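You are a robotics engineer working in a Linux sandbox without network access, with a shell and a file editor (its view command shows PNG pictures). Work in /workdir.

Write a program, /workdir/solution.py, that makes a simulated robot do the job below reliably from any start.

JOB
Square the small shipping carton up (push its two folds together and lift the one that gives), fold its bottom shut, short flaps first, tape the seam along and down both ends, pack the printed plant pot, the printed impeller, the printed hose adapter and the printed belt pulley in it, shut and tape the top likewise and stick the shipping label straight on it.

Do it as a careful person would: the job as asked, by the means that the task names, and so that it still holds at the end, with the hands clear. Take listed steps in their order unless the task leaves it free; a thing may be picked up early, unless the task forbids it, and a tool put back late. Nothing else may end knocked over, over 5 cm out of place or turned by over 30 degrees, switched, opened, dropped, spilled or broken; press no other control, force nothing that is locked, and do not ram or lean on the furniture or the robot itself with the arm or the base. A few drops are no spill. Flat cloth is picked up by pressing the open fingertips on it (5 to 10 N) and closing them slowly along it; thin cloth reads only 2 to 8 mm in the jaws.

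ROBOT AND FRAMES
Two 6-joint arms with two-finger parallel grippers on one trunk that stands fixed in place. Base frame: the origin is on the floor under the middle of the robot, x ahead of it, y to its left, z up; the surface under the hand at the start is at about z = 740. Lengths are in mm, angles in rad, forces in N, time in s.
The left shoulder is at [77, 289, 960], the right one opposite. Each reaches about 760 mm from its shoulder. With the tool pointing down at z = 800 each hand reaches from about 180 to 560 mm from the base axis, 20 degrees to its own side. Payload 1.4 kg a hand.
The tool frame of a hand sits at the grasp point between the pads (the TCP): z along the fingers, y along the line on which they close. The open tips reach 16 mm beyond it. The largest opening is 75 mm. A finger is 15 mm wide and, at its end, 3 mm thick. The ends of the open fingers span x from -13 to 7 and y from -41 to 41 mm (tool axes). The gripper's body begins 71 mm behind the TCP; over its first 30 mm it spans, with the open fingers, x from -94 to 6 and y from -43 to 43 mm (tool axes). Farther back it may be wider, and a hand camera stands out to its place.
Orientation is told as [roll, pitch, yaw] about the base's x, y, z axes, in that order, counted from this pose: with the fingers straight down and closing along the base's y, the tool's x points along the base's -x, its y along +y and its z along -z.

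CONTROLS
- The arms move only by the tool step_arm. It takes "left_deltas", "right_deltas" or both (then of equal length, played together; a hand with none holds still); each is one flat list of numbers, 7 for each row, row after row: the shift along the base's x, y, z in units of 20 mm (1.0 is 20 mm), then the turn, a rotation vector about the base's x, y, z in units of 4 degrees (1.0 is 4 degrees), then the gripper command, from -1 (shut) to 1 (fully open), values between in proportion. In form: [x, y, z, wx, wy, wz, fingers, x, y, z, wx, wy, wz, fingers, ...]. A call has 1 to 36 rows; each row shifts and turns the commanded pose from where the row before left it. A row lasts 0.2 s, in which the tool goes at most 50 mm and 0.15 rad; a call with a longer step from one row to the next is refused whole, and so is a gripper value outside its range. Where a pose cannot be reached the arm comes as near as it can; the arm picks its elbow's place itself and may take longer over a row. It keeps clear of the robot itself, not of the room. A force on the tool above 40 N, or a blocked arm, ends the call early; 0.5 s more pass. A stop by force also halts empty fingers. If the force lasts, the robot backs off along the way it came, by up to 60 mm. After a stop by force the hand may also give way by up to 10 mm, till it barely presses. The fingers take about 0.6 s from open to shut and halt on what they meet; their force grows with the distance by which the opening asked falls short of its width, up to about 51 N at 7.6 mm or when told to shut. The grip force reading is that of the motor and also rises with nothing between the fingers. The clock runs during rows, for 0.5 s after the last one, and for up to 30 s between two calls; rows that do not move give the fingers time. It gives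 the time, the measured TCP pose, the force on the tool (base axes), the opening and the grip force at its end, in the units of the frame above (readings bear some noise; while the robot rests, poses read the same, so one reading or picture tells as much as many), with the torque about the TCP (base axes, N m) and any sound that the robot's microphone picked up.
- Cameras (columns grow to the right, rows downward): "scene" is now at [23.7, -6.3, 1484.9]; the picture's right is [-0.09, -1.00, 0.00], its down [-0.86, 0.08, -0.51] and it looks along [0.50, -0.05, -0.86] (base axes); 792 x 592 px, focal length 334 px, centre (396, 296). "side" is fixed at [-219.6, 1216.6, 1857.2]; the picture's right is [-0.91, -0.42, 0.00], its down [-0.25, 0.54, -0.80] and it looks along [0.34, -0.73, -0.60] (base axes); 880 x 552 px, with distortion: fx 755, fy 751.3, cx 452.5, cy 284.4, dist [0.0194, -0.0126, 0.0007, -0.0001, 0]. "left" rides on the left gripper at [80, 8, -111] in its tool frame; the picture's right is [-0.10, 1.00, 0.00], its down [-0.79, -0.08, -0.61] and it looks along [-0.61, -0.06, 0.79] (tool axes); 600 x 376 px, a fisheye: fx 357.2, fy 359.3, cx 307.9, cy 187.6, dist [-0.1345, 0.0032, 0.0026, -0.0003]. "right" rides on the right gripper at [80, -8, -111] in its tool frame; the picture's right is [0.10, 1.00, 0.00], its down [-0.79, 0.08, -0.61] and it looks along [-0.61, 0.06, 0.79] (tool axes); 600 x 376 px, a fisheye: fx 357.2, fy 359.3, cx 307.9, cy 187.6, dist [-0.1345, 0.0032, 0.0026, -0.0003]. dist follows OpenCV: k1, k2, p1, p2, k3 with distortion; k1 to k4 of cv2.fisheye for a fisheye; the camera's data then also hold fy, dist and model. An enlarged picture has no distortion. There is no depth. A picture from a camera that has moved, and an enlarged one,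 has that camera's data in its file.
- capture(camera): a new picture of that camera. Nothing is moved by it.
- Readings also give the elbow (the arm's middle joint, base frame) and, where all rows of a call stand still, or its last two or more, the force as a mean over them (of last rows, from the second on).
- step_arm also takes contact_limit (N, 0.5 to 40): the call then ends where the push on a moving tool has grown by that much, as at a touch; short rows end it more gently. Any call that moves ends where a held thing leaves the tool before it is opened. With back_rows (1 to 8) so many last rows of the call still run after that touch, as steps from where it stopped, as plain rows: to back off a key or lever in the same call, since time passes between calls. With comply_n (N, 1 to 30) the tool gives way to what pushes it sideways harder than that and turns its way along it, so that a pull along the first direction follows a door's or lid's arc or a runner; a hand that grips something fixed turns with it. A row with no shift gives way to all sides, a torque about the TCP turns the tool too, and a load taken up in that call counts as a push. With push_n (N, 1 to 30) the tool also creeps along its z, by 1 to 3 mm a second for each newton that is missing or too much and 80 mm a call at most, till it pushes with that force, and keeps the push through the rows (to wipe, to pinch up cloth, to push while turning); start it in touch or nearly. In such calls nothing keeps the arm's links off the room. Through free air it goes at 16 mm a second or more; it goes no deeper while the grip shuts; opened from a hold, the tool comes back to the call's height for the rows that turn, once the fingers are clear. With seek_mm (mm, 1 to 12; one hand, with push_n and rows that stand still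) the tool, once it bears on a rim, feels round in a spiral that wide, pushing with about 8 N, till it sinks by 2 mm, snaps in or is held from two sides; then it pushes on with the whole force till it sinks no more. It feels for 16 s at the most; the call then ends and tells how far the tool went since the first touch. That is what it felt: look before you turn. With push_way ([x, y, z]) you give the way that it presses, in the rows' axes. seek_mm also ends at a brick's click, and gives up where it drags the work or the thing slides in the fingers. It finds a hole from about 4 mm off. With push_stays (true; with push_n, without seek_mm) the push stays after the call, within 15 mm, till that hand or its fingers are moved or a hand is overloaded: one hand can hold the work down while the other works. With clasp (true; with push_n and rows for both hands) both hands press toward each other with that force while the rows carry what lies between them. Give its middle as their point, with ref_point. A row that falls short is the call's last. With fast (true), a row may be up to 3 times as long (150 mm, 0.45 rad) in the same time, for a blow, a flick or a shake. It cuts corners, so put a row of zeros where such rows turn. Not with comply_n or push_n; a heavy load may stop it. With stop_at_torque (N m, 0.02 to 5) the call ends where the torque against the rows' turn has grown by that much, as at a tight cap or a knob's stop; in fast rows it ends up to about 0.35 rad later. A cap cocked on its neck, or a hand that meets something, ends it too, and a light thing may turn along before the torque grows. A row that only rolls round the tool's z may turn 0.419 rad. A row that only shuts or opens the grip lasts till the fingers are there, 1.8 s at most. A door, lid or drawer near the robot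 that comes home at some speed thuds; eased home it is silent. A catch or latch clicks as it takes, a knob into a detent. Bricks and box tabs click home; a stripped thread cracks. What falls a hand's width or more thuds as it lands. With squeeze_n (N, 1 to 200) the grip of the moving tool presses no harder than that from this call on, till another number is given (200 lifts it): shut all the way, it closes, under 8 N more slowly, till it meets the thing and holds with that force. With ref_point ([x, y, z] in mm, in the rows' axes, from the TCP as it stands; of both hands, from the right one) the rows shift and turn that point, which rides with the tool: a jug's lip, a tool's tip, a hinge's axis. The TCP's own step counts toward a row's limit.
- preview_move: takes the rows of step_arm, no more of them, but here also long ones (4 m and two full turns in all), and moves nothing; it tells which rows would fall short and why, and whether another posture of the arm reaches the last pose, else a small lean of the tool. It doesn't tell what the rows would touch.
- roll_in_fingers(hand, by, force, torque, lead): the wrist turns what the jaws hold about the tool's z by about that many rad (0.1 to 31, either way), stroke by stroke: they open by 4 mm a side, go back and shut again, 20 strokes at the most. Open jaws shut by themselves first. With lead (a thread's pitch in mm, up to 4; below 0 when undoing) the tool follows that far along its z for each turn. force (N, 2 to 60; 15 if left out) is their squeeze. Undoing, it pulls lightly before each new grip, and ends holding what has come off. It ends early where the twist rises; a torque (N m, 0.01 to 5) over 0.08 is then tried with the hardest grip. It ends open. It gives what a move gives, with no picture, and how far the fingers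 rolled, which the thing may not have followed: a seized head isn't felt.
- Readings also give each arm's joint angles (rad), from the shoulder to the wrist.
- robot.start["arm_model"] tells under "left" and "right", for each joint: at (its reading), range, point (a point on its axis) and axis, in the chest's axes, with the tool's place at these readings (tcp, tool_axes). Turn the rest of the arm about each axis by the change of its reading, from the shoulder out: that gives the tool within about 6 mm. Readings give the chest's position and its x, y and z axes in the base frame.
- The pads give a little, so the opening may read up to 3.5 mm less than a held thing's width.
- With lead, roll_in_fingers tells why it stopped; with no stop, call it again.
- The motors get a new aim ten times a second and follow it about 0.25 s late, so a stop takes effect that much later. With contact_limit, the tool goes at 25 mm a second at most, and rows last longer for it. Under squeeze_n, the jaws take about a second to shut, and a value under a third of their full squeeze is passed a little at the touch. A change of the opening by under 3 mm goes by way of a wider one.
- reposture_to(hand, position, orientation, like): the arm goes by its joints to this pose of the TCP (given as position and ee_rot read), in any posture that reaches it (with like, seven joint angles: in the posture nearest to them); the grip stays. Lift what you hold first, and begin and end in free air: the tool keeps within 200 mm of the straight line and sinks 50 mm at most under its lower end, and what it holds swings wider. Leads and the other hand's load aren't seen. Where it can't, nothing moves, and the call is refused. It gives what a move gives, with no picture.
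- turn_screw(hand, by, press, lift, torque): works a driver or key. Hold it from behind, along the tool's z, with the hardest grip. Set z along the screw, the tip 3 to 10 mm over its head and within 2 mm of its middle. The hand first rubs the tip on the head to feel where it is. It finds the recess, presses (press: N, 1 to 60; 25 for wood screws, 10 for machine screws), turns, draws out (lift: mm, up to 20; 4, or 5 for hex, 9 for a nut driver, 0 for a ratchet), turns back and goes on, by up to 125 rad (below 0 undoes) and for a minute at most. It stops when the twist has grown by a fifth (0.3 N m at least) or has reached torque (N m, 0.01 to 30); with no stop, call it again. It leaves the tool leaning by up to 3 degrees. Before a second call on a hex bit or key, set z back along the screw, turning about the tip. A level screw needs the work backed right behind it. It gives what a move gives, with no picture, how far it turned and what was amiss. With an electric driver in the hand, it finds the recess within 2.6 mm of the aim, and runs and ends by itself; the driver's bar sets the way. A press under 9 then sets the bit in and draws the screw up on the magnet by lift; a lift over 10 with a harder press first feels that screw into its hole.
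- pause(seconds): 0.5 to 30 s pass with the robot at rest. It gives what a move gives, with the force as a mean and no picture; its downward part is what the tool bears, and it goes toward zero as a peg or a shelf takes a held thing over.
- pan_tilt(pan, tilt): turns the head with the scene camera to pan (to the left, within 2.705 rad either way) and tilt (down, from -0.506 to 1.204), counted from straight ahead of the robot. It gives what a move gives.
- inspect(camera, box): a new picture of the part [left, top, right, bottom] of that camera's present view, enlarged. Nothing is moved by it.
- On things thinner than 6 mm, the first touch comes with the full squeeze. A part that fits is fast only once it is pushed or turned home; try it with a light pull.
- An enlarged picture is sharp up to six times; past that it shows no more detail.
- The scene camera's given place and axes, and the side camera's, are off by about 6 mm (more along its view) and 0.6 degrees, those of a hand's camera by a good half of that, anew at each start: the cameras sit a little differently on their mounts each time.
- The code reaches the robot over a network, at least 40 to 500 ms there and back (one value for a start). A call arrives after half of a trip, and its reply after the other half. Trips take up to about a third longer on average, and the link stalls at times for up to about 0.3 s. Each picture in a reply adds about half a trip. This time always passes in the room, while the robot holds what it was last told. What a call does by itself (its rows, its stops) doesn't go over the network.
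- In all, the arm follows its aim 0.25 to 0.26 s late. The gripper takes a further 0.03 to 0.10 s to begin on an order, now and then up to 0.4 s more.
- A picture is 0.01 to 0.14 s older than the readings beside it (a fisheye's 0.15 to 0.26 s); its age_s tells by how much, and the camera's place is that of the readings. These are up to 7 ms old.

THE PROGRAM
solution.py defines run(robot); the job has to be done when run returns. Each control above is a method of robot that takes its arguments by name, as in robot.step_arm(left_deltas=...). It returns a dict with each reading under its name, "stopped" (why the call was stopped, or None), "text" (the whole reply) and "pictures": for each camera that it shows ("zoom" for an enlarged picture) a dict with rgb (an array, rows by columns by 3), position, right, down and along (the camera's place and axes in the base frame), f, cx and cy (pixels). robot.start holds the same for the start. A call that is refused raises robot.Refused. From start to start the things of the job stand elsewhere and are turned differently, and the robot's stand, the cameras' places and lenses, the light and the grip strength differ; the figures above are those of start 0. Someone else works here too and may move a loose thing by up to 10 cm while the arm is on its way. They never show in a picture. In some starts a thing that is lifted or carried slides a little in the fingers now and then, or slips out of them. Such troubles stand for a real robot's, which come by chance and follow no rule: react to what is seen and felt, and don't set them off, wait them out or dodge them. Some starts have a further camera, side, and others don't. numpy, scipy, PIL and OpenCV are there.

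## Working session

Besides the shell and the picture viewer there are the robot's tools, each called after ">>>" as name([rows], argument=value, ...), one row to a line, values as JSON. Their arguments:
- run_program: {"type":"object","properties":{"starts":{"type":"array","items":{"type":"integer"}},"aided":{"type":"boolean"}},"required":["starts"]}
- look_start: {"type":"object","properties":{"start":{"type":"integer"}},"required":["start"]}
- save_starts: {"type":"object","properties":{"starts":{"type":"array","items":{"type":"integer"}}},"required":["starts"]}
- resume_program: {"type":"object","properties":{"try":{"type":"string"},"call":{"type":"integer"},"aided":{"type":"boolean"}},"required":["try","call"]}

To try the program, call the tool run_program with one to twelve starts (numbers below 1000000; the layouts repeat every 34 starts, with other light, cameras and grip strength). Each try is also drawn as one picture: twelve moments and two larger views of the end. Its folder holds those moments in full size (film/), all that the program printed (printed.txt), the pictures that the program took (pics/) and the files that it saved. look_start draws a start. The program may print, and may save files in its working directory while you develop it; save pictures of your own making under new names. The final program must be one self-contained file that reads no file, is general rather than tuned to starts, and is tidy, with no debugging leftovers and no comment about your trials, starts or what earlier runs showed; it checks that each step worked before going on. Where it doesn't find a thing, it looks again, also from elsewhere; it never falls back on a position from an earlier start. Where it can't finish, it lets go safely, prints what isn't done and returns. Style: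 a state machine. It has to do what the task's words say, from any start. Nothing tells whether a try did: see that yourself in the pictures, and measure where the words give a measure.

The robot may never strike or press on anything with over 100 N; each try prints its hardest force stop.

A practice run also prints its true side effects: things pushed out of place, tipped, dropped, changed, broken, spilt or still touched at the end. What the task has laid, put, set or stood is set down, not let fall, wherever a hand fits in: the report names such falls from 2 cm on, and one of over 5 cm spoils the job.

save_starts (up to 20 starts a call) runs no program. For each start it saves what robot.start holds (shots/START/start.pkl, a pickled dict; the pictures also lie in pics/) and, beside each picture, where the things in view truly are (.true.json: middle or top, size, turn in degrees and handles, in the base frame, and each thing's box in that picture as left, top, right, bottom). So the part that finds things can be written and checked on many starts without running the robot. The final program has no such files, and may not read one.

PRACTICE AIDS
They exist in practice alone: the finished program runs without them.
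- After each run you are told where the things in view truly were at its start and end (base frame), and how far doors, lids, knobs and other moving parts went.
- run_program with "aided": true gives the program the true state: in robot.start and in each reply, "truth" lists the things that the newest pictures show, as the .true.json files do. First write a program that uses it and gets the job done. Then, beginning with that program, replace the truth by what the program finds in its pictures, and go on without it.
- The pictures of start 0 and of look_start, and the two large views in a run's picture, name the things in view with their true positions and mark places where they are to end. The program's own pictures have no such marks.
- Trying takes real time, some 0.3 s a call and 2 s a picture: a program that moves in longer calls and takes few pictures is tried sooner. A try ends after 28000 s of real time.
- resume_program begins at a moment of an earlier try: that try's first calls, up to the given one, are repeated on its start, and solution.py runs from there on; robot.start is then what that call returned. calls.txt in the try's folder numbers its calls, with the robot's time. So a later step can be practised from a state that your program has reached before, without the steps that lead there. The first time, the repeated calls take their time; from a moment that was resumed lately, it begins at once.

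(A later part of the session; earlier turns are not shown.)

```bash
cd /workdir; sed -n 1,450p src/60_job.py
```

```text
# ---------------------------------------------------------------- the job

STEPS = ("square the carton up", "fold its bottom shut", "tape its bottom", "pack the parts", "fold its top shut", "tape its top",
         "put the tape gun back", "stick the label on")
MOST_VISITS = {"make_room": 8, "turn_over": 10, "pack": 14, "recover": 16}          # 5 for any other state

CLASP = 5.5                             # the force with which the hands hold the carton between them

Carried = namedtuple("Carried", "hand part spot tilt")


def together(aims_of, values):
    """Lists of aims for both hands, one for each value."""
    return {hand: [aims_of(hand, value) for value in values] for hand in HANDS}


class Job:
    """The state machine. A state does one step and returns the name of the next one."""

    def __init__(self, robot):
        self.arms = Arms(robot)
        self.eyes = Eyes(robot, self.arms)
        self.scene = Scene()
        self.plan = self.gun_home = None
        self.state = self.retry = "survey"
        self.visits = Counter()
        self.undone = list(STEPS)
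        self.top = UPSIDE_DOWN          # the height of the face that is being shut
        self.hold = None                # how the left hand holds the long flaps down
        self.grip = None                # how the right hand holds the gun
        self.carried = None             # the part that a hand holds
        self.skew = None                # how the left hand holds the label
        self.fallen_in = None           # a part that left the hand over the carton
        self.packed = []

    def run(self):
        while self.state != "done":
            self.step()
        print("Not done: " + "; ".join(self.undone) if self.undone else "The job is done.")

    def step(self):
        """Runs one state. After trouble the job recovers and goes on at self.retry, by default that same state."""
        state = self.state
        self.visits[state, self.top] += 1
        if self.visits[state, self.top] > MOST_VISITS.get(state, 5):
            state = "give_up"
        if state != "recover":
            self.retry = state
        try:
            self.state = getattr(self, state)()
        except Trouble as trouble:
            print(f"{state}: {trouble}")
            self.state = "recover"

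    def finished(self, step):
        self.undone = [other for other in self.undone if other != step]

    # ------------------------------------------------------------ when something goes wrong

    def recover(self):
        self.let_go()
        for part in PARTS if self.plan else ():
            if part not in self.scene.parts and part not in self.packed:
                self.look_for_lost(part)
        return self.retry

    def give_up(self):
        """Leaves the hands free and the gun where it was found."""
        self.hold = None
        for tidy_up in (self.let_go, self.return_label, self.let_go) + (self.return_gun, self.let_go) * 2 * bool(self.gun_home):
            with suppress(Trouble):
                tidy_up()
        return "done"

    def return_label(self):
        if self.skew is not None:
            over = label_aim(Spot(*self.scene.feeder.at(20)[:2], self.scene.feeder.yaw), LABEL_HEIGHT + 20, self.skew, 35)
            self.travel(left=over.shifted(70 * Z))
            self.arms.move(8, left=over)
            self.skew = self.arms.burden["left"] = None

    def let_go(self):
        """Draws the hands back, puts down what they still hold and brings them to rest."""
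        arms = self.arms
        arms.pause(1.5)
        if self.grip and arms.width("right") < 10:
            self.grip = arms.burden["right"] = None
        if self.carried and arms.width(self.carried.hand) < 10:
            self.fallen_in = self.carried.part if self.over_carton(arms.pose(self.carried.hand).tip, 10) else None
            arms.burden[self.carried.hand] = self.carried = None
        if self.skew is not None and arms.width("left") < .12:
            self.skew = arms.burden["left"] = None
        hands = ("right",) if self.hold else HANDS
        if self.hold:
            arms.move(8, left=self.hold)
        for hand in hands:
            with suppress(Trouble):
                self.draw_back(hand)
        if self.grip:
            self.lay_gun(self.plan.parking)
        if self.carried:
            self.stand_part(self.carried.spot)
        for hand in hands:
            self.rest(hand)
            arms.resync(hand)

    def draw_back(self, hand):
        """Frees the fingers of a sheet that they pinch, or lifts the hand off the work and out of the carton."""
        arms, here = self.arms, self.arms.pose(hand)
        if norm(here.position - rest_aim(hand).position) < 40:
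            return
        if not arms.burden[hand] and arms.opening[hand] == SHUT and .12 < arms.width(hand) < 6:
            arms.move(8, **{hand: here})
            arms.fingers(hand, 22)
            arms.move(15, **{hand: here.back(70)})
        else:
            rim = TABLE + self.scene.carton_size[1][2] if self.over_carton(here.tip, -5) else TABLE
            arms.move(12, **{hand: [here.back(10), here.back(10).shifted(max(45, rim + 35 - here.tip[2]) * Z)]})

    def look_for_lost(self, part):
        """A part that has left the hand is on the table, or in the carton if it was over that."""
        try:
            self.look_for_part(part)
        except Trouble:
            if part != self.fallen_in:
                raise
        if self.retry == "pack" and (part not in self.scene.parts or self.over_carton(self.scene.parts[part].origin, 20)):
            self.scene.parts.pop(part, None)
            self.packed.append(part)

    def over_carton(self, point, margin):
        carton = self.scene.carton
        return carton is not None and (np.abs((point - carton.origin) @ carton.axes)[:2] < vec(END, FLANK) + margin).all()

    # ------------------------------------------------------------ moving and looking

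    def travel(self, without=None, speed=36, **goals):
        if clearance(Sweep(goals.items()).spheres, self.scene.fixed_boxes()) < -6:
            raise Trouble("something stands where the hand is to go")
        table = [table_box(self.scene.bench)] if self.scene.bench else []
        self.arms.travel(self.scene.boxes(without) + table, speed, **goals)

    def rest(self, *hands):
        self.travel(**{hand: rest_aim(hand) for hand in hands})

    def search(self, what, finder):
        """Looks for a thing from straight ahead, then with the head turned, then from the resting hands."""
        found = finder(self.eyes.overview())
        for pan in () if found else (-.45, .45, 0):
            view = self.eyes.view(self.eyes.picture(pan, 1.05))
            found = found or finder(view)
        for hand in HANDS:
            if not found and not self.arms.burden[hand] and self.arms.pose(hand).position[2] > 1150:
                found = finder(self.eyes.from_hand(hand))
        if not found:
            raise Trouble(f"the {what} was not found")
        return found

    def look_for_gun(self):
        rough = self.search("tape gun", lambda view: find_gun(view, self.scene.bench))
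        self.scene.gun = find_gun(self.eyes.close_up(rough.at(0, 0, 30), 260), self.scene.bench) or rough

    def without_gun(self, view):
        """Strikes the gun out of a view, since it has the colours of the carton and of a part."""
        view.hide([box.corners() for box in gun_boxes(self.scene.gun)] if self.scene.gun else [])
        return view

    def look_for_part(self, part, view=None):
        def finder(view):
            return find_part(self.without_gun(view), part, self.scene.bench)

        self.scene.parts[part] = view and finder(view) or self.search(part.name, finder)

    def look_for_label(self):
        bench = self.scene.bench
        label = find_label(self.eyes.close_up(bench.at(270, 150, 60), 330), bench) or self.search("label", lambda view: find_label(view, bench))
        self.scene.feeder = Spot(*label.at(-LABEL_AHEAD)[:2], label.yaw)
        return label

    def carton_view(self, height=80):
        """A close-up of the carton, with other things of its colours struck out."""
        view = self.eyes.close_up(self.scene.carton.at(0, 0, height), 320)
        view.hide(board_pictures(self.scene.board, 16) if self.scene.board else [])
        return self.without_gun(view)

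    def look_at_carton(self, shape, *extra, least=.75):
        """Updates the carton's spot and gives the shape's extra values."""
        view = self.carton_view()
        spot, values, quality = fit_carton(view, self.scene.carton, shape, extra)
        if quality < .88 or spot.off(self.scene.carton)[0] > 20:
            spot, values, quality = max((spot, values, quality), fit_carton(view, self.scene.carton, shape, extra, 100), key=lambda fit: fit[2])
        if quality < least:
            raise Trouble("the carton does not look as it should")
        self.scene.carton = spot
        return values

    # ------------------------------------------------------------ getting ready

    def survey(self):
        scene = self.scene
        self.travel(**{hand: rest_aim(hand).opened(SHUT) for hand in HANDS})
        view = self.eyes.calibrate()
        scene.bench = find_bench(view) or self.search("table", find_bench)
        scene.carton = find_flat(view, scene.bench) or self.search("carton", lambda other: find_flat(other, scene.bench))
        self.look_for_gun()
        self.look_for_label()
        for part in PARTS:
            self.look_for_part(part, view)
        view.hide([scene.carton.put(corners(FLAT_LOW, FLAT_HIGH))])
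        scene.board = find_board(view, scene.bench)
        self.plan = Plan(scene)
        return "make_room"

    def make_room(self):
        """Sets aside the parts that stand where the work is to be done."""
        for part in PARTS:
            self.set_aside(part)
        return "fetch_gun"

    def set_aside(self, part):
        """Moves a part to a better spot, if it needs one."""
        hand, spot = self.plan.better_spot(part)
        if spot:
            self.pick(hand, part, TILTS)
            self.stand_part(spot)
            self.rest(hand)

    def stand_part(self, spot):
        """Stands the part that is carried on the table."""
        hand, part, _, tilt = self.carried
        way, _, _ = best_grasp(hand, part, spot, (tilt,), self.scene.boxes())
        self.travel(**{hand: part_aim(part, spot, way, tilt, 60)})
        self.set_down(hand, part_aim(part, spot, way, tilt, 10))
        self.scene.parts[part] = spot
        self.arms.move(**{hand: part_aim(part, spot, way, tilt, 75)})

    def reach_round(self, hand, aim_of, spot, refine, thing):
        """Brings the open fingers round a thing, by the hand's camera and by the feel of the table.

        aim_of(spot) is the grip on it. Gives that grip as it turned out, or None where the thing is not at the spot.
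        """
        arms = self.arms
        self.travel(**{hand: aim_of(spot).shifted(66 * Z)})
        seen = refine(self.eyes.from_hand(hand), spot, None)
        if seen and 15 < seen.off(spot)[0] < 45:
            spot = seen
            self.travel(thing, **{hand: aim_of(spot).shifted(66 * Z)})
            seen = refine(self.eyes.from_hand(hand), spot, None)
        if not seen or seen.off(spot)[0] > 15:
            return None
        spot = Spot(*(spot.origin + .6 * (seen.origin - spot.origin - arms.beyond(hand, arms.aim[hand])))[:2], spot.yaw)
        height = 14
        for _ in range(2):              # a touch well above the table may be a finger that has landed on the thing
            grip = aim_of(spot)
            low = grip.shifted((TABLE + height + 12 - grip.tip[2]) * Z)
            arms.move(12, **{hand: [low.shifted(22 * Z), low]})
            height += 12 - arms.touch(height + 40, **{hand: (low, -Z)})[hand] - 7 * abs(grip.axes[2, 0])
            arms.move(**{hand: grip.shifted((height + 5) * Z)})
            spot = seen = refine(self.eyes.from_hand(hand), seen, height)
            if not seen or norm(aim_of(seen).tip - grip.tip) > 25:
                arms.move(15, **{hand: low.shifted(50 * Z)})
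                return None
            if height < 10:
                break
        grip = aim_of(seen).shifted((height + 3) * Z)
        arms.move(8, **{hand: grip})
        arms.settle(hand)
        return grip

    def pick(self, hand, part, tilts):
        """Picks a part up, with the tool leaning by one of the tilts."""
        arms, scene, spot = self.arms, self.scene, self.scene.parts[part]
        way, tilt, _ = best_grasp(hand, part, spot, tilts, scene.boxes(part))
        try:
            grip = self.reach_round(hand, lambda at: part_aim(part, at, way, tilt, opening=WIDE), spot,
                                    lambda view, at, height: refine_part(view, part, at, height), part)
        finally:
            del scene.parts[part]
        if not grip:
            raise Trouble(f"the {part.name} was not under the hand")
        self.carried, arms.burden[hand] = Carried(hand, part, spot, tilt), part_burden(part, tilt)
        arms.fingers(hand, SHUT, 22)
        arms.move(15, **{hand: grip.shifted(70 * Z).opened(SHUT)})
        self.check_carried()

    def check_carried(self):
        if self.arms.width(self.carried.hand) < 10:
            raise Trouble(f"the {self.carried.part.name} is not in the hand")

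    def set_down(self, hand, aim):
        """Lowers a part from just above till it stands, and lets go."""
        arms = self.arms
        arms.move(12, **{hand: aim.shifted(8 * Z)})
        depth = arms.touch(**{hand: (aim, -Z)})[hand]
        arms.move(**{hand: aim.shifted((1 - depth) * Z)})
        self.check_carried()
        self.carried = arms.burden[hand] = None
        arms.fingers(hand, min(WIDE, arms.width(hand) + 12))

    def fetch_gun(self):
        """Lays the gun down near by, turned so that it can be taken up the way in which it works."""
        self.look_for_gun()
        self.carry_gun(self.plan.parking)
        return "align"

    def carry_gun(self, spot):
        self.take_gun(best_gun_grip([self.scene.gun, spot], self.scene.boxes("gun")))
        self.lay_gun(spot)
        self.rest("right")

    def take_gun(self, grip):
        arms, scene = self.arms, self.scene
        aim = self.reach_round("right", lambda spot: gun_grip_aim(spot, grip, 0, 60), scene.gun, refine_gun, "gun")
        if not aim:
            raise Trouble("the tape gun was not under the hand")
        if not 17 < arms.fingers("right", SHUT) < 27:
            arms.fingers("right", 60)
            raise Trouble("the tape gun was not gripped")
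        self.gun_home = self.gun_home or scene.gun
        self.grip, arms.burden["right"], scene.gun = grip, gun_burden(grip), None
        arms.move(10, right=aim.shifted(75 * Z).opened(SHUT))

    def lay_gun(self, spot):
        arms = self.arms
        self.travel(speed=26, right=gun_grip_aim(spot, self.grip, 70))
        arms.move(12, right=gun_grip_aim(spot, self.grip, 15))
        arms.move(5, right=gun_grip_aim(spot, self.grip, 0))
        arms.burden["right"] = None
        arms.move(5, right=gun_grip_aim(spot, self.grip, -1))
        arms.fingers("right", 56)
        arms.move(18, right=gun_grip_aim(spot, self.grip, 80))
        self.grip, self.scene.gun = None, spot

    def look_for_flat(self):
        self.scene.carton = self.search("flat carton", lambda view: find_flat(view, self.scene.bench))
        self.scene.carton_size = (FLAT_LOW, FLAT_HIGH)
        return self.scene.carton

    def slide(self, goal, aim_of, height, shape):
        """Slides the carton over the table, under a fingertip of each hand."""
        arms, start = self.arms, self.scene.carton
        self.travel(**{hand: aim_of(hand, start, height + 35) for hand in HANDS})
        self.check_carton(shape)
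        depths = arms.touch(**{hand: (aim_of(hand, start, height + 2), -Z) for hand in HANDS})

        def dragging(hand, share):
            aim, ahead = (aim_of(hand, start.towards(goal, s), height + 2 - depths[hand]) for s in (share, share + .01))
            return aim.pushing(-5 * Z + (2.2 * unit(ahead.tip - aim.tip) if share else 0))

        arms.move(8, **together(dragging, np.linspace(0, 1, 2 + int(start.off(goal)[1] / 8))))
        self.scene.carton = goal
        arms.move(12, **together(lambda hand, lift: aim_of(hand, goal, height + lift), (4, 40)))
        self.rest(*HANDS)

    def align(self):
        """Slides the flat carton to where it can be squared."""
        flat, goal = self.look_for_flat(), self.plan.squaring
        distance, angle = flat.off(goal)
        if self.plan.squaring_cost(flat) < self.plan.squaring_cost(goal) + 100 * self.visits["align", self.top] or distance < 8 and angle < 3:
            return "square"
        self.slide(goal, drag_aim, 10, [corners(FLAT_LOW, FLAT_HIGH)])
        return "align"

    def check_carton(self, bodies):
        """Makes sure, with the hands already near, that the carton is still where it was seen."""
        view, carton = self.carton_view(40), self.scene.carton
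        here, _, quality = fit_carton(view, carton, lambda: bodies)
        if quality < .85:
            here = max((here, _, quality), fit_carton(view, carton, lambda: bodies, (), 100), key=lambda fit: fit[2])[0]
        distance, angle = here.off(carton)
        if distance > 16 or angle > 8:
            self.scene.carton = here
            raise Trouble("the carton has been moved")

    # ------------------------------------------------------------ squaring and turning the carton

    def pin(self, flat):
        """Wedges the left fingertips in between the near flaps, while the right ones keep the carton from sliding."""
        arms = self.arms
        depths = arms.touch(left=(pin_aim(flat, -108, 18), -Z), right=(hold_aim(flat, 18), -Z))
        upper, hold = 18 - depths["left"], hold_aim(flat, 18 - depths["right"]).pushing(-11 * Z)
        arms.move(10, right=hold)
        for below in (6, 8, 4.5, 9):
            arms.move(10, left=[pin_aim(flat, -112, upper + 14), pin_aim(flat, -148, upper + 10), pin_aim(flat, -148, upper - below + 1)])
            error = arms.beyond("left", pin_aim(flat, -148, upper - below))[2]
            arms.move(4, left=pin_aim(flat, -117, upper - below - .5 * error))
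            across = (arms.pose("left").tip - flat.origin) @ flat.across
            arms.move(4, left=pin_aim(flat, across, upper - 8).pushing(3 * flat.across - 10 * Z))
            if 6.5 < TABLE + upper - arms.pose("left").tip[2] < 13:
                return pin_aim(flat, across, upper - 8)
            arms.move(10, left=pin_aim(flat, -148, upper + 10))
        raise Trouble("the fingertips did not get in between the flaps")

    def square(self):
        """Pins the lower wall by its flap, and feels for the fold that gives."""
        arms, flat, self.retry = self.arms, self.scene.carton, "align"
        self.travel(left=pin_aim(flat, -108, 45), right=hold_aim(flat, 45))
        self.check_carton([corners(FLAT_LOW, FLAT_HIGH)])
        pin = self.pin(flat).pushing(3 * flat.across - 15 * Z)
        arms.move(left=[pin] * 2, right=[hold_aim(flat, 45), fold_aim(flat, 0, 170, 40)])
        height = 9 - arms.touch(right=(fold_aim(flat, 0, 167, 6), -Z))["right"]
        arms.move(8, right=fold_aim(flat, 0, 165, height))
        depth = arms.touch(right=(fold_aim(flat, 0, 156, height), flat.along))["right"]
        stages = [(angle, 152 - angle / 18) for angle in (0, 0, 5, 10, 20, 35, 50, 70, 90, 105, 120, 135, 137)]
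        return self.raise_fold(pin, Spot(*flat.at(depth - 4)[:2], flat.yaw), height, stages, 8)

    def raise_fold(self, pin, flat, height, stages, seconds):
        """Pushes the end wall up, by (angle, radius), and holds it well past square, since it springs back."""
        arms, radius, self.retry = self.arms, stages[-1][1], "stand_up"

        def raising(hand, stage):
            angle = stage[0]
            way = np.interp(angle, (15, 50), (1, sin(angle))) * (flat.along - .38 * flat.across) + min(0, cos(angle)) * Z
            push = np.interp(angle, (10, 45, 120, 135), (7, 2.5, 2.5, 3.5)) * way
            return pin.pushing(-.8 * level(push)) if hand == "left" else fold_aim(flat, *stage, height).pushing(push)

        self.scene.carton_size = (vec(-END, -TUBE, 0), vec(END, TUBE, 2 * FLANK))
        arms.move(7, **together(raising, stages))
        arms.pause(seconds)
        arms.move(12, left=[pin] * 5, right=[fold_aim(flat, angle, radius + 5, height) for angle in (125, 110, 95, 80)] + [fold_aim(flat, 62, 177, height)])
        arms.move(15, left=[pin.free().shifted(10 * Z), pin_aim(flat, -144, 42)], right=[fold_aim(flat, 55, 190)] * 2)
        self.rest(*HANDS)
        return "stand_up"

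    def look_at_lying_carton(self):
        """Gives the angle at which its end walls stand."""
        view = self.carton_view()
        fits = [fit_carton(view, self.scene.carton, lambda angle: [lying_shape(angle)], [skew], 50) for skew in (10, 50, 90)]
        spot, (skew,), quality = max(fits, key=lambda fit: fit[2])
        if quality < .75:
            raise Trouble("the carton does not look as it should")
        self.scene.carton = spot
        return skew

    def square_again(self):
        """Pins the carton that stands open but leans, and pushes it past square once more."""
        arms, skew, self.retry = self.arms, self.look_at_lying_carton(), "stand_up"
        flat = self.scene.carton
        self.travel(left=pin_aim(flat, -144, 42), right=fold_aim(flat, skew - 20, 175))
        arms.move(12, left=pin_aim(flat, -112, 22), right=fold_aim(flat, skew - 15, 125))
        height = 8 - arms.touch(left=(pin_aim(flat, -112, 8), -Z))["left"]
        pin = pin_aim(flat, -112, height).pushing(3 * flat.across - 15 * Z)
        return self.raise_fold(pin, flat, 3, [(angle, 125) for angle in (skew - 12, *steps(skew - 12, 138, 15))], min(10, 92 - skew))

    def clasp(self, quarter, share, shape, spots):
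        """Presses both hands on the end walls, and gives the gap between where they bear and where the walls were seen."""
        arms, gap = self.arms, 0

        def beside(lift, *pressing):
            return {hand: clasp_aim(hand, spots[hand], quarter, share, lift - 20 * share, *pressing) for hand in HANDS}
```

```bash
cd /workdir; sed -n 450,870p src/60_job.py
```

```text
            return {hand: clasp_aim(hand, spots[hand], quarter, share, lift - 20 * share, *pressing) for hand in HANDS}

        self.travel(**beside(25, 24))
        self.check_carton(shape)
        arms.move(15, **beside(0, 22))
        while gap > -25:
            arms.move(6, **beside(0, gap, CLASP))
            error = sum(arms.beyond(hand, arms.aim[hand]) @ spots[hand].along * SIDE[hand] for hand in HANDS) / 2
            gap += error
            if error > -3:
                return gap
        raise Trouble("the hands did not bear on the end walls")

    def carry_carton(self, quarter, shape, turned=0):
        """Takes the carton between both hands, swings its near side up unless it is turned already, and sets it down square on."""
        arms, goal = self.arms, self.plan.square_on
        starts = {hand: by_end_wall(hand, self.scene.carton) for hand in HANDS}
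        gap = self.clasp(quarter, turned, shape, starts)

        def carrying(hand, stage):
            share, lift = stage
            return clasp_aim(hand, starts[hand].towards(goal, min(1, 1.6 * share)), quarter, max(turned, share), -20 if turned else lift, gap, CLASP)

        self.scene.carton_size = (vec(-END, -TUBE, 0), vec(END, TUBE, 2 * TUBE))
        arms.move(9, 4, **together(carrying, [(0, 0), (0, 17)] + [(share, 20) for share in steps(0, 1, .17)]))
        arms.move(5, **together(carrying, [(1, -2)]))
        self.scene.carton = goal

    def unclasp(self):
        arms, along = self.arms, self.plan.square_on.along
        arms.move(10, **together(lambda hand, away: arms.aim[hand].free().shifted(SIDE[hand] * away * along + away / 2 * Z), (0, 28)))
        self.rest(*HANDS)

    def look_at_tube(self):
        """Gives the angle between the walls of the carton that stands with both ends open."""
        return self.look_at_carton(lambda angle: [tube_shape(angle)], 90)[0]

    def true_up(self):
        """Shifts the hands that clasp the standing carton against each other, till its corners are square."""
        for _ in range(3):
            error = 91 - self.look_at_tube()
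            if abs(error) < 2.5:
                break
            self.arms.move(4, **{hand: self.arms.aim[hand].shifted(SIDE[hand] * END * sin(error) * self.plan.square_on.across) for hand in HANDS})

    def stand_up(self):
        """Stands the squared carton on one of its open ends."""
        self.scene.carton, posture = find_posture(self.carton_view(), self.scene.carton, 204, 204)
        if posture == "open":
            self.scene.carton_size = (vec(-END, -FLANK, 0), vec(END, FLANK, 2 * TUBE))
            skew = self.look_at_tube()
            if abs(skew - 90) < 7:
                self.finished("square the carton up")
                return "fold_short_flaps"
            self.carry_carton(STAND_UP, [tube_shape(skew)], 1)
        else:
            skew = self.look_at_lying_carton()
            if skew < 80:
                return "align" if skew < 15 else "square_again"
            self.carry_carton(STAND_UP, [lying_shape(skew)])
        self.true_up()
        self.unclasp()
        return "stand_up"

    def look_at_open_carton(self, short):
        """Gives the shape of the standing carton, whose short flaps are folded in by an angle, and its long flaps' angles."""
        near, far = self.look_at_carton(lambda *long: standing_shape(self.top, (short, short, *long)), 0, 0)
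        return standing_shape(self.top, (short, short, near, far)), near, far

    def face_open_carton(self, short):
        """As look_at_open_carton, but shoves the carton back first if it has strayed from its station."""
        seen = self.look_at_open_carton(short)
        start, goal = self.scene.carton, self.plan.square_on
        if start.off(goal)[0] < 42 and start.off(goal)[1] < 14:
            return seen
        self.carry_carton(STAND_UP if self.top == UPSIDE_DOWN else SET_UPRIGHT, seen[0], 1)
        self.unclasp()
        return self.look_at_open_carton(short)

    # ------------------------------------------------------------ shutting a face

    def fold_short_flaps(self):
        """Folds both short flaps in, well past level, since they spring back."""
        arms, top = self.arms, self.top
        first, last = 0 if top == UPSIDE_DOWN else -15, 165
        shape, _, _ = self.face_open_carton(first)
        carton = self.scene.carton
        self.travel(**{hand: short_flap_aim(hand, carton, top, first, 35) for hand in HANDS})
        self.check_carton(shape)

        def folding(hand, angle):
            return short_flap_aim(hand, carton, top, angle, 0, 1.5 + angle / 66)

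        # The light carton would slide: the left hand backs its wall till the right one bears down on its flap.
        rising = range(first, 106, 15)
        arms.move(12, left=short_flap_aim("left", carton, top, 0, 25, 0, 5))
        arms.move(10, left=[short_flap_aim("left", carton, top, 0, 0, 0, 5)] * len(rising), right=[folding("right", angle) for angle in rising])
        arms.move(10, left=[short_flap_aim("left", carton, top, 0, 25, 0, 5), short_flap_aim("left", carton, top, first, 15)]
                  + [folding("left", angle) for angle in rising])
        arms.move(10, **together(folding, range(120, last + 1, 15)))
        if max(norm(arms.beyond(hand, arms.aim[hand])) for hand in HANDS) > 22:
            raise Trouble("the short flaps did not go down")
        arms.pause(8 if top == UPSIDE_DOWN else 15)
        arms.move(15, **together(lambda hand, angle: short_flap_aim(hand, carton, top, angle), range(last - 15, 59, -15)))
        arms.move(**{hand: short_flap_aim(hand, carton, top, 45, 50) for hand in HANDS})
        self.rest(*HANDS)
        return "fold_long_flaps"

    def draw_carton(self, start, goal, far):
        """Draws the open carton over the table by its far flap, which the left hand pinches."""
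        self.arms.move(10, 3, left=[pinch_aim(start.towards(goal, share), self.top, far, 4, -1) for share in np.linspace(0, 1, 6)]
                       + [pinch_aim(goal, self.top, far)])
        self.scene.carton = goal

    def fold_long_flaps(self):
        """Draws the carton round by its far flap, folds both long flaps and leaves the left hand holding them down."""
        arms, top, goal = self.arms, self.top, self.plan.taping
        shape, _, far = self.look_at_open_carton(90)
        start = self.scene.carton
        start = start.turned(max(0, SQUARE_ON + 2 - start.yaw), start.at(80, FLANK))
        self.travel(left=pinch_aim(start, top, far, opening=50).back(70))
        self.check_carton(shape)
        arms.move(15, left=pinch_aim(start, top, far))
        if not 1.2 < arms.fingers("left", SHUT) < 6:
            arms.fingers("left", 40)
            arms.move(15, left=arms.aim["left"].back(70))
            raise Trouble("the far flap was not gripped")
        self.draw_carton(start, goal, far)
        self.look_at_open_carton(90)
        carton = self.scene.carton
        pinch = pinch_aim(goal, top, far)

        def folding(hand, angle):
            push = near_flap_aim(carton, top, angle, 0, np.interp(angle, (0, 20, 40, 80, 90), (1.5, 5.5, 6.5, 7, 10)))
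            force, at = push.loads[0]
            return push if hand == "right" else pinch.pushing(-(force @ carton.across) * carton.across, at).pushing(-5 * Z, carton.at(30))

        self.travel(right=near_flap_aim(carton, top, 0, 40))
        self.fold_near_flap(folding, carton, far)
        most = next((angle for angle in (76, 70, 64) if Sweep([("left", pinch_aim(carton, top, angle))]).cost([]) < 150), 58)
        self.retry = "refold_long_flaps"
        arms.move(8, 4, left=[pinch_aim(carton, top, angle, 0, 5) for angle in steps(0, most, 13)])
        arms.pause(4)
        free = most - 31
        arms.move(8, 4, left=[pinch_aim(carton, top, most - 16, 0, 3), pinch_aim(carton, top, free)])
        arms.fingers("left", 22)
        arms.move(15, left=pinch_aim(carton, top, free).back(75))
        return self.hold_long_flaps(free - 8)

    def fold_near_flap(self, folding, carton, far):
        """Where a short flap that has risen again is in the near flap's way, the carton goes back to have that folded."""
        arms = self.arms
        for angles in (range(0, 51, 10), range(60, 91, 10)):
            arms.move(8, 4, **together(folding, angles))
            if norm(arms.beyond("right", arms.aim["right"])) > 21:
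                self.retry = "fold_short_flaps"
                arms.move(12, left=pinch_aim(carton, self.top, far), right=arms.pose("right").back(50))
                self.rest("right")
                self.draw_carton(carton, self.plan.square_on.turned(5, self.plan.square_on.origin), far)
                raise Trouble("the near flap did not go down")

    def hold_long_flaps(self, far):
        """Presses the far flap down from an angle; the left fingers then span the seam, and relieve the right hand."""
        arms, carton, top = self.arms, self.scene.carton, self.top
        self.scene.carton_size = (vec(-END, -FLANK, 0), vec(END, FLANK, top + 60))
        over = straddle_aim(carton, top, far, 8)
        self.travel(left=over.shifted(45 * Z))
        arms.move(12, left=over)
        arms.move(6, left=[straddle_aim(carton, top, angle, 0, np.interp(angle, (far, 90), (1, 7))) for angle in steps(far, 90, 9)])
        off = near_flap_aim(carton, top, 90)
        arms.move(8, left=straddle_aim(carton, top).pushing(-20 * Z), right=off.shifted(4 * Z))
        if not -16 < arms.beyond("left", arms.aim["left"])[2] < 14:
            raise Trouble("the long flaps did not go down")
        arms.move(right=off.shifted(12 * Z).back(60))
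        self.scene.carton_size, self.hold = (vec(-END, -FLANK, 0), vec(END, FLANK, top)), arms.aim["left"]
        self.rest("right")
        self.finished("fold its bottom shut" if top == UPSIDE_DOWN else "fold its top shut")
        return "tape"

    def refold_long_flaps(self):
        """Presses the long flaps down again after the hands have had to let go of them."""
        far, = self.look_at_carton(lambda angle: standing_shape(self.top, (90, 90, 70, angle)), 60)
        if far < 28:
            return "fold_long_flaps"
        self.scene.carton_size = (vec(-END, -FLANK, 0), vec(END, FLANK, self.top + 60))
        self.travel(right=near_flap_aim(self.scene.carton, self.top, 20, 40))
        self.arms.move(8, 4, right=[near_flap_aim(self.scene.carton, self.top, angle, 0, angle / 18) for angle in range(20, 91, 10)])
        return self.hold_long_flaps(min(far, 70) - 8)

    def look_at_shut_carton(self):
        self.look_at_carton(lambda: standing_shape(self.top))
        return self.scene.carton

    def tape(self):
        """Rolls the tape up the right end, along the seam and down the left end. If it snaps on the way, a second strip follows."""
        arms, top = self.arms, self.top
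        carton = self.look_at_shut_carton()
        t, hold = carton.along, self.hold
        self.look_for_gun()
        self.take_gun(REVERSED_GRIP)
        grip = self.grip

        def roller(along, up, pitch, force=0 * Z):
            return roller_aim(carton, grip, along, top + up, pitch, force)

        def press(force, stages, pull=0, **left):
            """Rolls from stage to stage, and takes the place where the roller bears at each as its true one."""
            nonlocal grip
            for stage in stages:
                for _ in range(2):
                    aim = roller(*stage, force + pull)
                    arms.move(6, 4, right=aim, **left)
                    error = arms.beyond("right", aim, aim.loads[0][1]) @ unit(force) * unit(force)
                    grip = grip._replace(position=grip.position + error @ aim.axes @ grip.axes.T)
                    if norm(error) < 6:
                        break
                if norm(error) > 14:
                    raise Trouble("the roller did not bear on the carton")

        self.travel(speed=26, right=roller(-160, -52, -15))
        arms.pause(.5)
        grip = refine_grip(self.eyes.close_up(carton.at(-170, 0, top + 20), 220), arms.pose("right"), grip) or grip
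        arms.move(8, right=roller(-135, -52, -15))
        arms.sounds.clear()
        press(8 * t, [(-125, -52, -15), (-125, -17, -15)], left=hold.pushing(-4 * t))
        arms.move(6, right=roller(-135, -17, -15), left=hold)
        arms.move(8, right=[roller(-135, 22, -15), roller(-104, 20, -15)])
        press(-12 * Z, [(-104, 12, -15), (-41, 12, -15)])
        if not arms.heard("rip"):
            raise Trouble("no tape came off the roll")
        self.hold, self.retry = None, "refold_long_flaps"
        arms.move(10, left=[hold.free(), hold.free().shifted(68 * Z + 40 * t)])
        self.rest("left")
        press(-12 * Z, [(25, 12, 5), (65, 12, 28), (99, 12, 48)])
        pitch = 45 + top / 10
        arms.move(8, right=[roller(99, 12, 48), roller(101, 28, 50), roller(138, 24, 55), roller(140, -15, pitch)])
        self.travel(left=steady_aim(carton, top + 12).back(30))
        depth = arms.touch(left=(steady_aim(carton, top + 3), -Z))["left"]
        steady = steady_aim(carton, top + 3 - depth, 15)
        arms.move(8, left=steady_aim(carton, top + 3 - depth, 8))
        arms.move(8, left=steady, right=roller(133, -15, pitch))
        press(-8 * t, [(125, -15, pitch), (125, -58, pitch - 5)], -2 * Z, left=steady.pushing(4 * t))
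        self.retry = "refold_long_flaps" if arms.heard("snap") else "check_tape"
        arms.move(6, right=roller(141, -50, pitch - 5), left=steady)
        arms.move(15, left=[steady.free(), steady.shifted(12 * Z).back(40)])
        self.rest("left")
        arms.move(10, right=[roller(150, -20, 50), roller(160, 60, 35)])
        self.lay_gun(self.plan.parking)
        self.rest("right")
        return self.retry

    def check_tape(self):
        self.retry = "refold_long_flaps"
        carton = self.look_at_shut_carton()
        if taped_share(self.carton_view(), carton, self.top) < .8:
            raise Trouble("the tape does not cover the seam")
        self.finished("tape its bottom" if self.top == UPSIDE_DOWN else "tape its top")
        return "turn_over" if self.top == UPSIDE_DOWN else "return_gun"

    def turn_over(self):
        """Brings the carton round to where both hands can take it, and turns it by quarters till it is open at the top."""
        scene, goal = self.scene, self.plan.square_on
        scene.carton, name = find_posture(self.carton_view(), scene.carton, 168, 168)
        low, high, quarter = POSTURES[name]
        scene.carton_size, shape = (low, high), [corners(low, high)]
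        self.look_at_carton(lambda: shape)
        if name == "open":
            self.top = UPRIGHT
            return "spread_flaps"
        if scene.carton.off(goal)[0] > 40 or scene.carton.off(goal)[1] > 12:
            self.slide(goal, slide_aim, high[2], shape)
        else:
            self.carry_carton(quarter, shape)
            self.unclasp()
        return "turn_over"

    # ------------------------------------------------------------ packing

    def spread_flaps(self):
        """Folds the short top flaps outward, to let the hands in."""
        arms = self.arms
        shape, _, _ = self.face_open_carton(0)
        carton = self.scene.carton
        self.travel(**{hand: spread_aim(hand, carton, 0, 22, 0, 120) for hand in HANDS})
        self.check_carton(shape)
        arms.move(12, **{hand: spread_aim(hand, carton, 0, 22) for hand in HANDS})
        arms.move(8, **together(lambda hand, angle: spread_aim(hand, carton, angle, 0, .8 + angle / 12), (0, 12, 24, 36)))
        arms.pause(4)
        arms.move(12, **together(lambda hand, stage: spread_aim(hand, carton, *stage), [(20,), (5,), (0, 10, 0, 120)]))
        self.scene.carton_size = (vec(-END - 20, -FLANK, 0), vec(END + 20, FLANK, UPRIGHT + FLAP))
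        self.rest(*HANDS)
        return "pack"

    def pack(self):
        """Stands the next part on the carton's floor."""
        arms, part = self.arms, next((part for part in PARTS if part not in self.packed), None)
        if not part:
            self.finished("pack the parts")
            return "fold_short_flaps"
        hand, slot = part.hand, SLOTS[part]
        shape, near, far = self.face_open_carton(-SPREAD)
        carton = self.scene.carton
        if best_grasp(hand, part, self.scene.parts[part], (slot.tilt,), self.scene.boxes(part))[2] > 500:
            self.set_aside(part)
        self.pick(hand, part, (slot.tilt,))
        middle = FLAP * (sin(near) - sin(far)) / 2
        way_in = [slot_aim(part, carton, slot.entry, middle, height) for height in (200, 120, 75)]
        self.travel(speed=28, **{hand: way_in[0]})
        arms.settle(hand)
        self.check_carton(shape)
        self.check_carried()
        arms.move(12, **{hand: way_in[1:] + [slot_aim(part, carton, slot.entry, 0, slot.height + 8), slot_aim(part, carton, slot.along, slot.across, slot.height)]})
        self.set_down(hand, slot_aim(part, carton, slot.along, slot.across, 10))
        self.packed.append(part)
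        clear = [slot_aim(part, carton, slot.along, .85 * slot.across, 42), slot_aim(part, carton, slot.entry, .3 * slot.across, 66)]
        arms.move(15, **{hand: clear + way_in[::-1]})
        self.rest(hand)
        return "pack"

    # ------------------------------------------------------------ finishing

    def return_gun(self):
        self.look_for_gun()
        distance, angle = self.scene.gun.off(self.gun_home or self.scene.gun)
        if distance < 22 and angle < 14:
            self.finished("put the tape gun back")
            return "fetch_label"
        self.carry_gun(self.gun_home)
        return "return_gun"

    def fetch_label(self):
        """Pinches the label's free end and peels it off its feeder."""
        arms, label = self.arms, self.look_for_label()
        skew, tilt = best_label_grip(label, self.scene.boxes("feeder"))
        for depth in (16, 23, 30):
            grip = label_aim(label, LABEL_HEIGHT, skew, tilt, depth)
            self.travel(left=grip.back(depth + 28).opened(36))
            arms.settle("left")
            arms.move(8, left=arms.aim["left"].shifted((depth + 28) * grip.axes[:, 2]))
            if arms.fingers("left", SHUT) > .15:
                break
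            arms.fingers("left", 36)
            arms.move(10, left=grip.back(depth + 28))
        else:
            raise Trouble("the label was not gripped")
        arms.move(6, left=[grip.shifted(back * label.along + up * Z) for back, up in ((18, 8), (60, 32), (85, 85))])
        self.skew, self.retry, arms.burden["left"] = skew, "stick_label", label_burden(skew)
        arms.move(12, left=grip.shifted(85 * label.along + 130 * Z))
        return "stick_label"

    def stick_label(self):
        """Checks how the label hangs, lays it on the carton, and presses it on from its far end as the left hand lets go."""
        if self.skew is None:
            return "fetch_label"
        arms, carton, skew = self.arms, self.look_at_shut_carton(), self.skew

        def holding(spot, height, back=0, tilt=35):
            return label_aim(Spot(*spot.at(back)[:2], spot.yaw), UPRIGHT + height, skew, tilt)

        shown = Spot(*self.eyes.camera.on_level(self.eyes.camera.pixels(carton.at(0, 0, UPRIGHT)), TABLE + UPRIGHT + 65)[:2], carton.yaw)
        self.travel(speed=22, left=holding(shown, 85, 0, 5))
        self.check_carton(standing_shape(UPRIGHT))
        seen = refine_label(self.eyes.close_up(carton.at(0, 0, UPRIGHT), 170), carton, shown, 86, 5)
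        if not seen:
            raise Trouble("the label is not in the hand")
        goal = label_goal(carton)
        askew = wrap(seen.yaw - shown.yaw)
        held = Spot(*(goal.origin + shown.origin - seen.origin)[:2], goal.yaw).turned(np.clip(askew, -1.5, 1.5) - askew, goal.origin)
        arms.move(10, 4, left=[holding(held, 110, 0, 20), holding(held, 100)])
        arms.move(5, left=holding(held, 19))
        self.skew, arms.burden["left"], self.retry = None, None, "smooth_label"
        label = self.look_at_label() or goal
        with suppress(Trouble):
            self.travel(right=smoothing_aim(label, -38, UPRIGHT + 40))
            self.smooth(label, -38, 8)
        arms.fingers("left", 8)
        arms.move(4, left=[holding(held, *stage) for stage in ((21, 12), (33, 22, 40), (48, 32, 45), (68, 42, 50), (103, 50, 55))])
        self.rest("left")
        arms.move(10, right=[arms.aim["right"].free(), arms.aim["right"].free().shifted(35 * Z)])
        return "smooth_label"

    def look_at_label(self):
        carton = self.scene.carton
        return refine_label(self.eyes.close_up(carton.at(0, 0, UPRIGHT), 170), carton, label_goal(carton))

    def smooth_label(self):
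        arms = self.arms
        self.rest("right")
        self.look_at_carton(lambda: standing_shape(UPRIGHT), least=.6)
        label = self.look_at_label()
        if not label:
            raise Trouble("the label is not on the carton")
        self.travel(right=smoothing_aim(label, 0, UPRIGHT + 35))
        for along in (0, 38):
            arms.move(10, right=smoothing_aim(label, along, UPRIGHT + 30))
            self.smooth(label, along, 7)
            arms.move(10, right=[arms.aim["right"].free(), arms.aim["right"].free().shifted(35 * Z)])
        self.rest("right")
        label = self.look_at_label()
        if not label:
            raise Trouble("the label did not stay on the carton")
        if label.off(self.scene.carton)[1] < 8:
            self.finished("stick the label on")
        return "done"

    def smooth(self, label, along, force):
        height = UPRIGHT + 4 - self.arms.touch(right=(smoothing_aim(label, along, UPRIGHT + 4), -Z))["right"]
        self.arms.move(8, right=smoothing_aim(label, along, height, force))


def run(robot):
    Job(robot).run()
```

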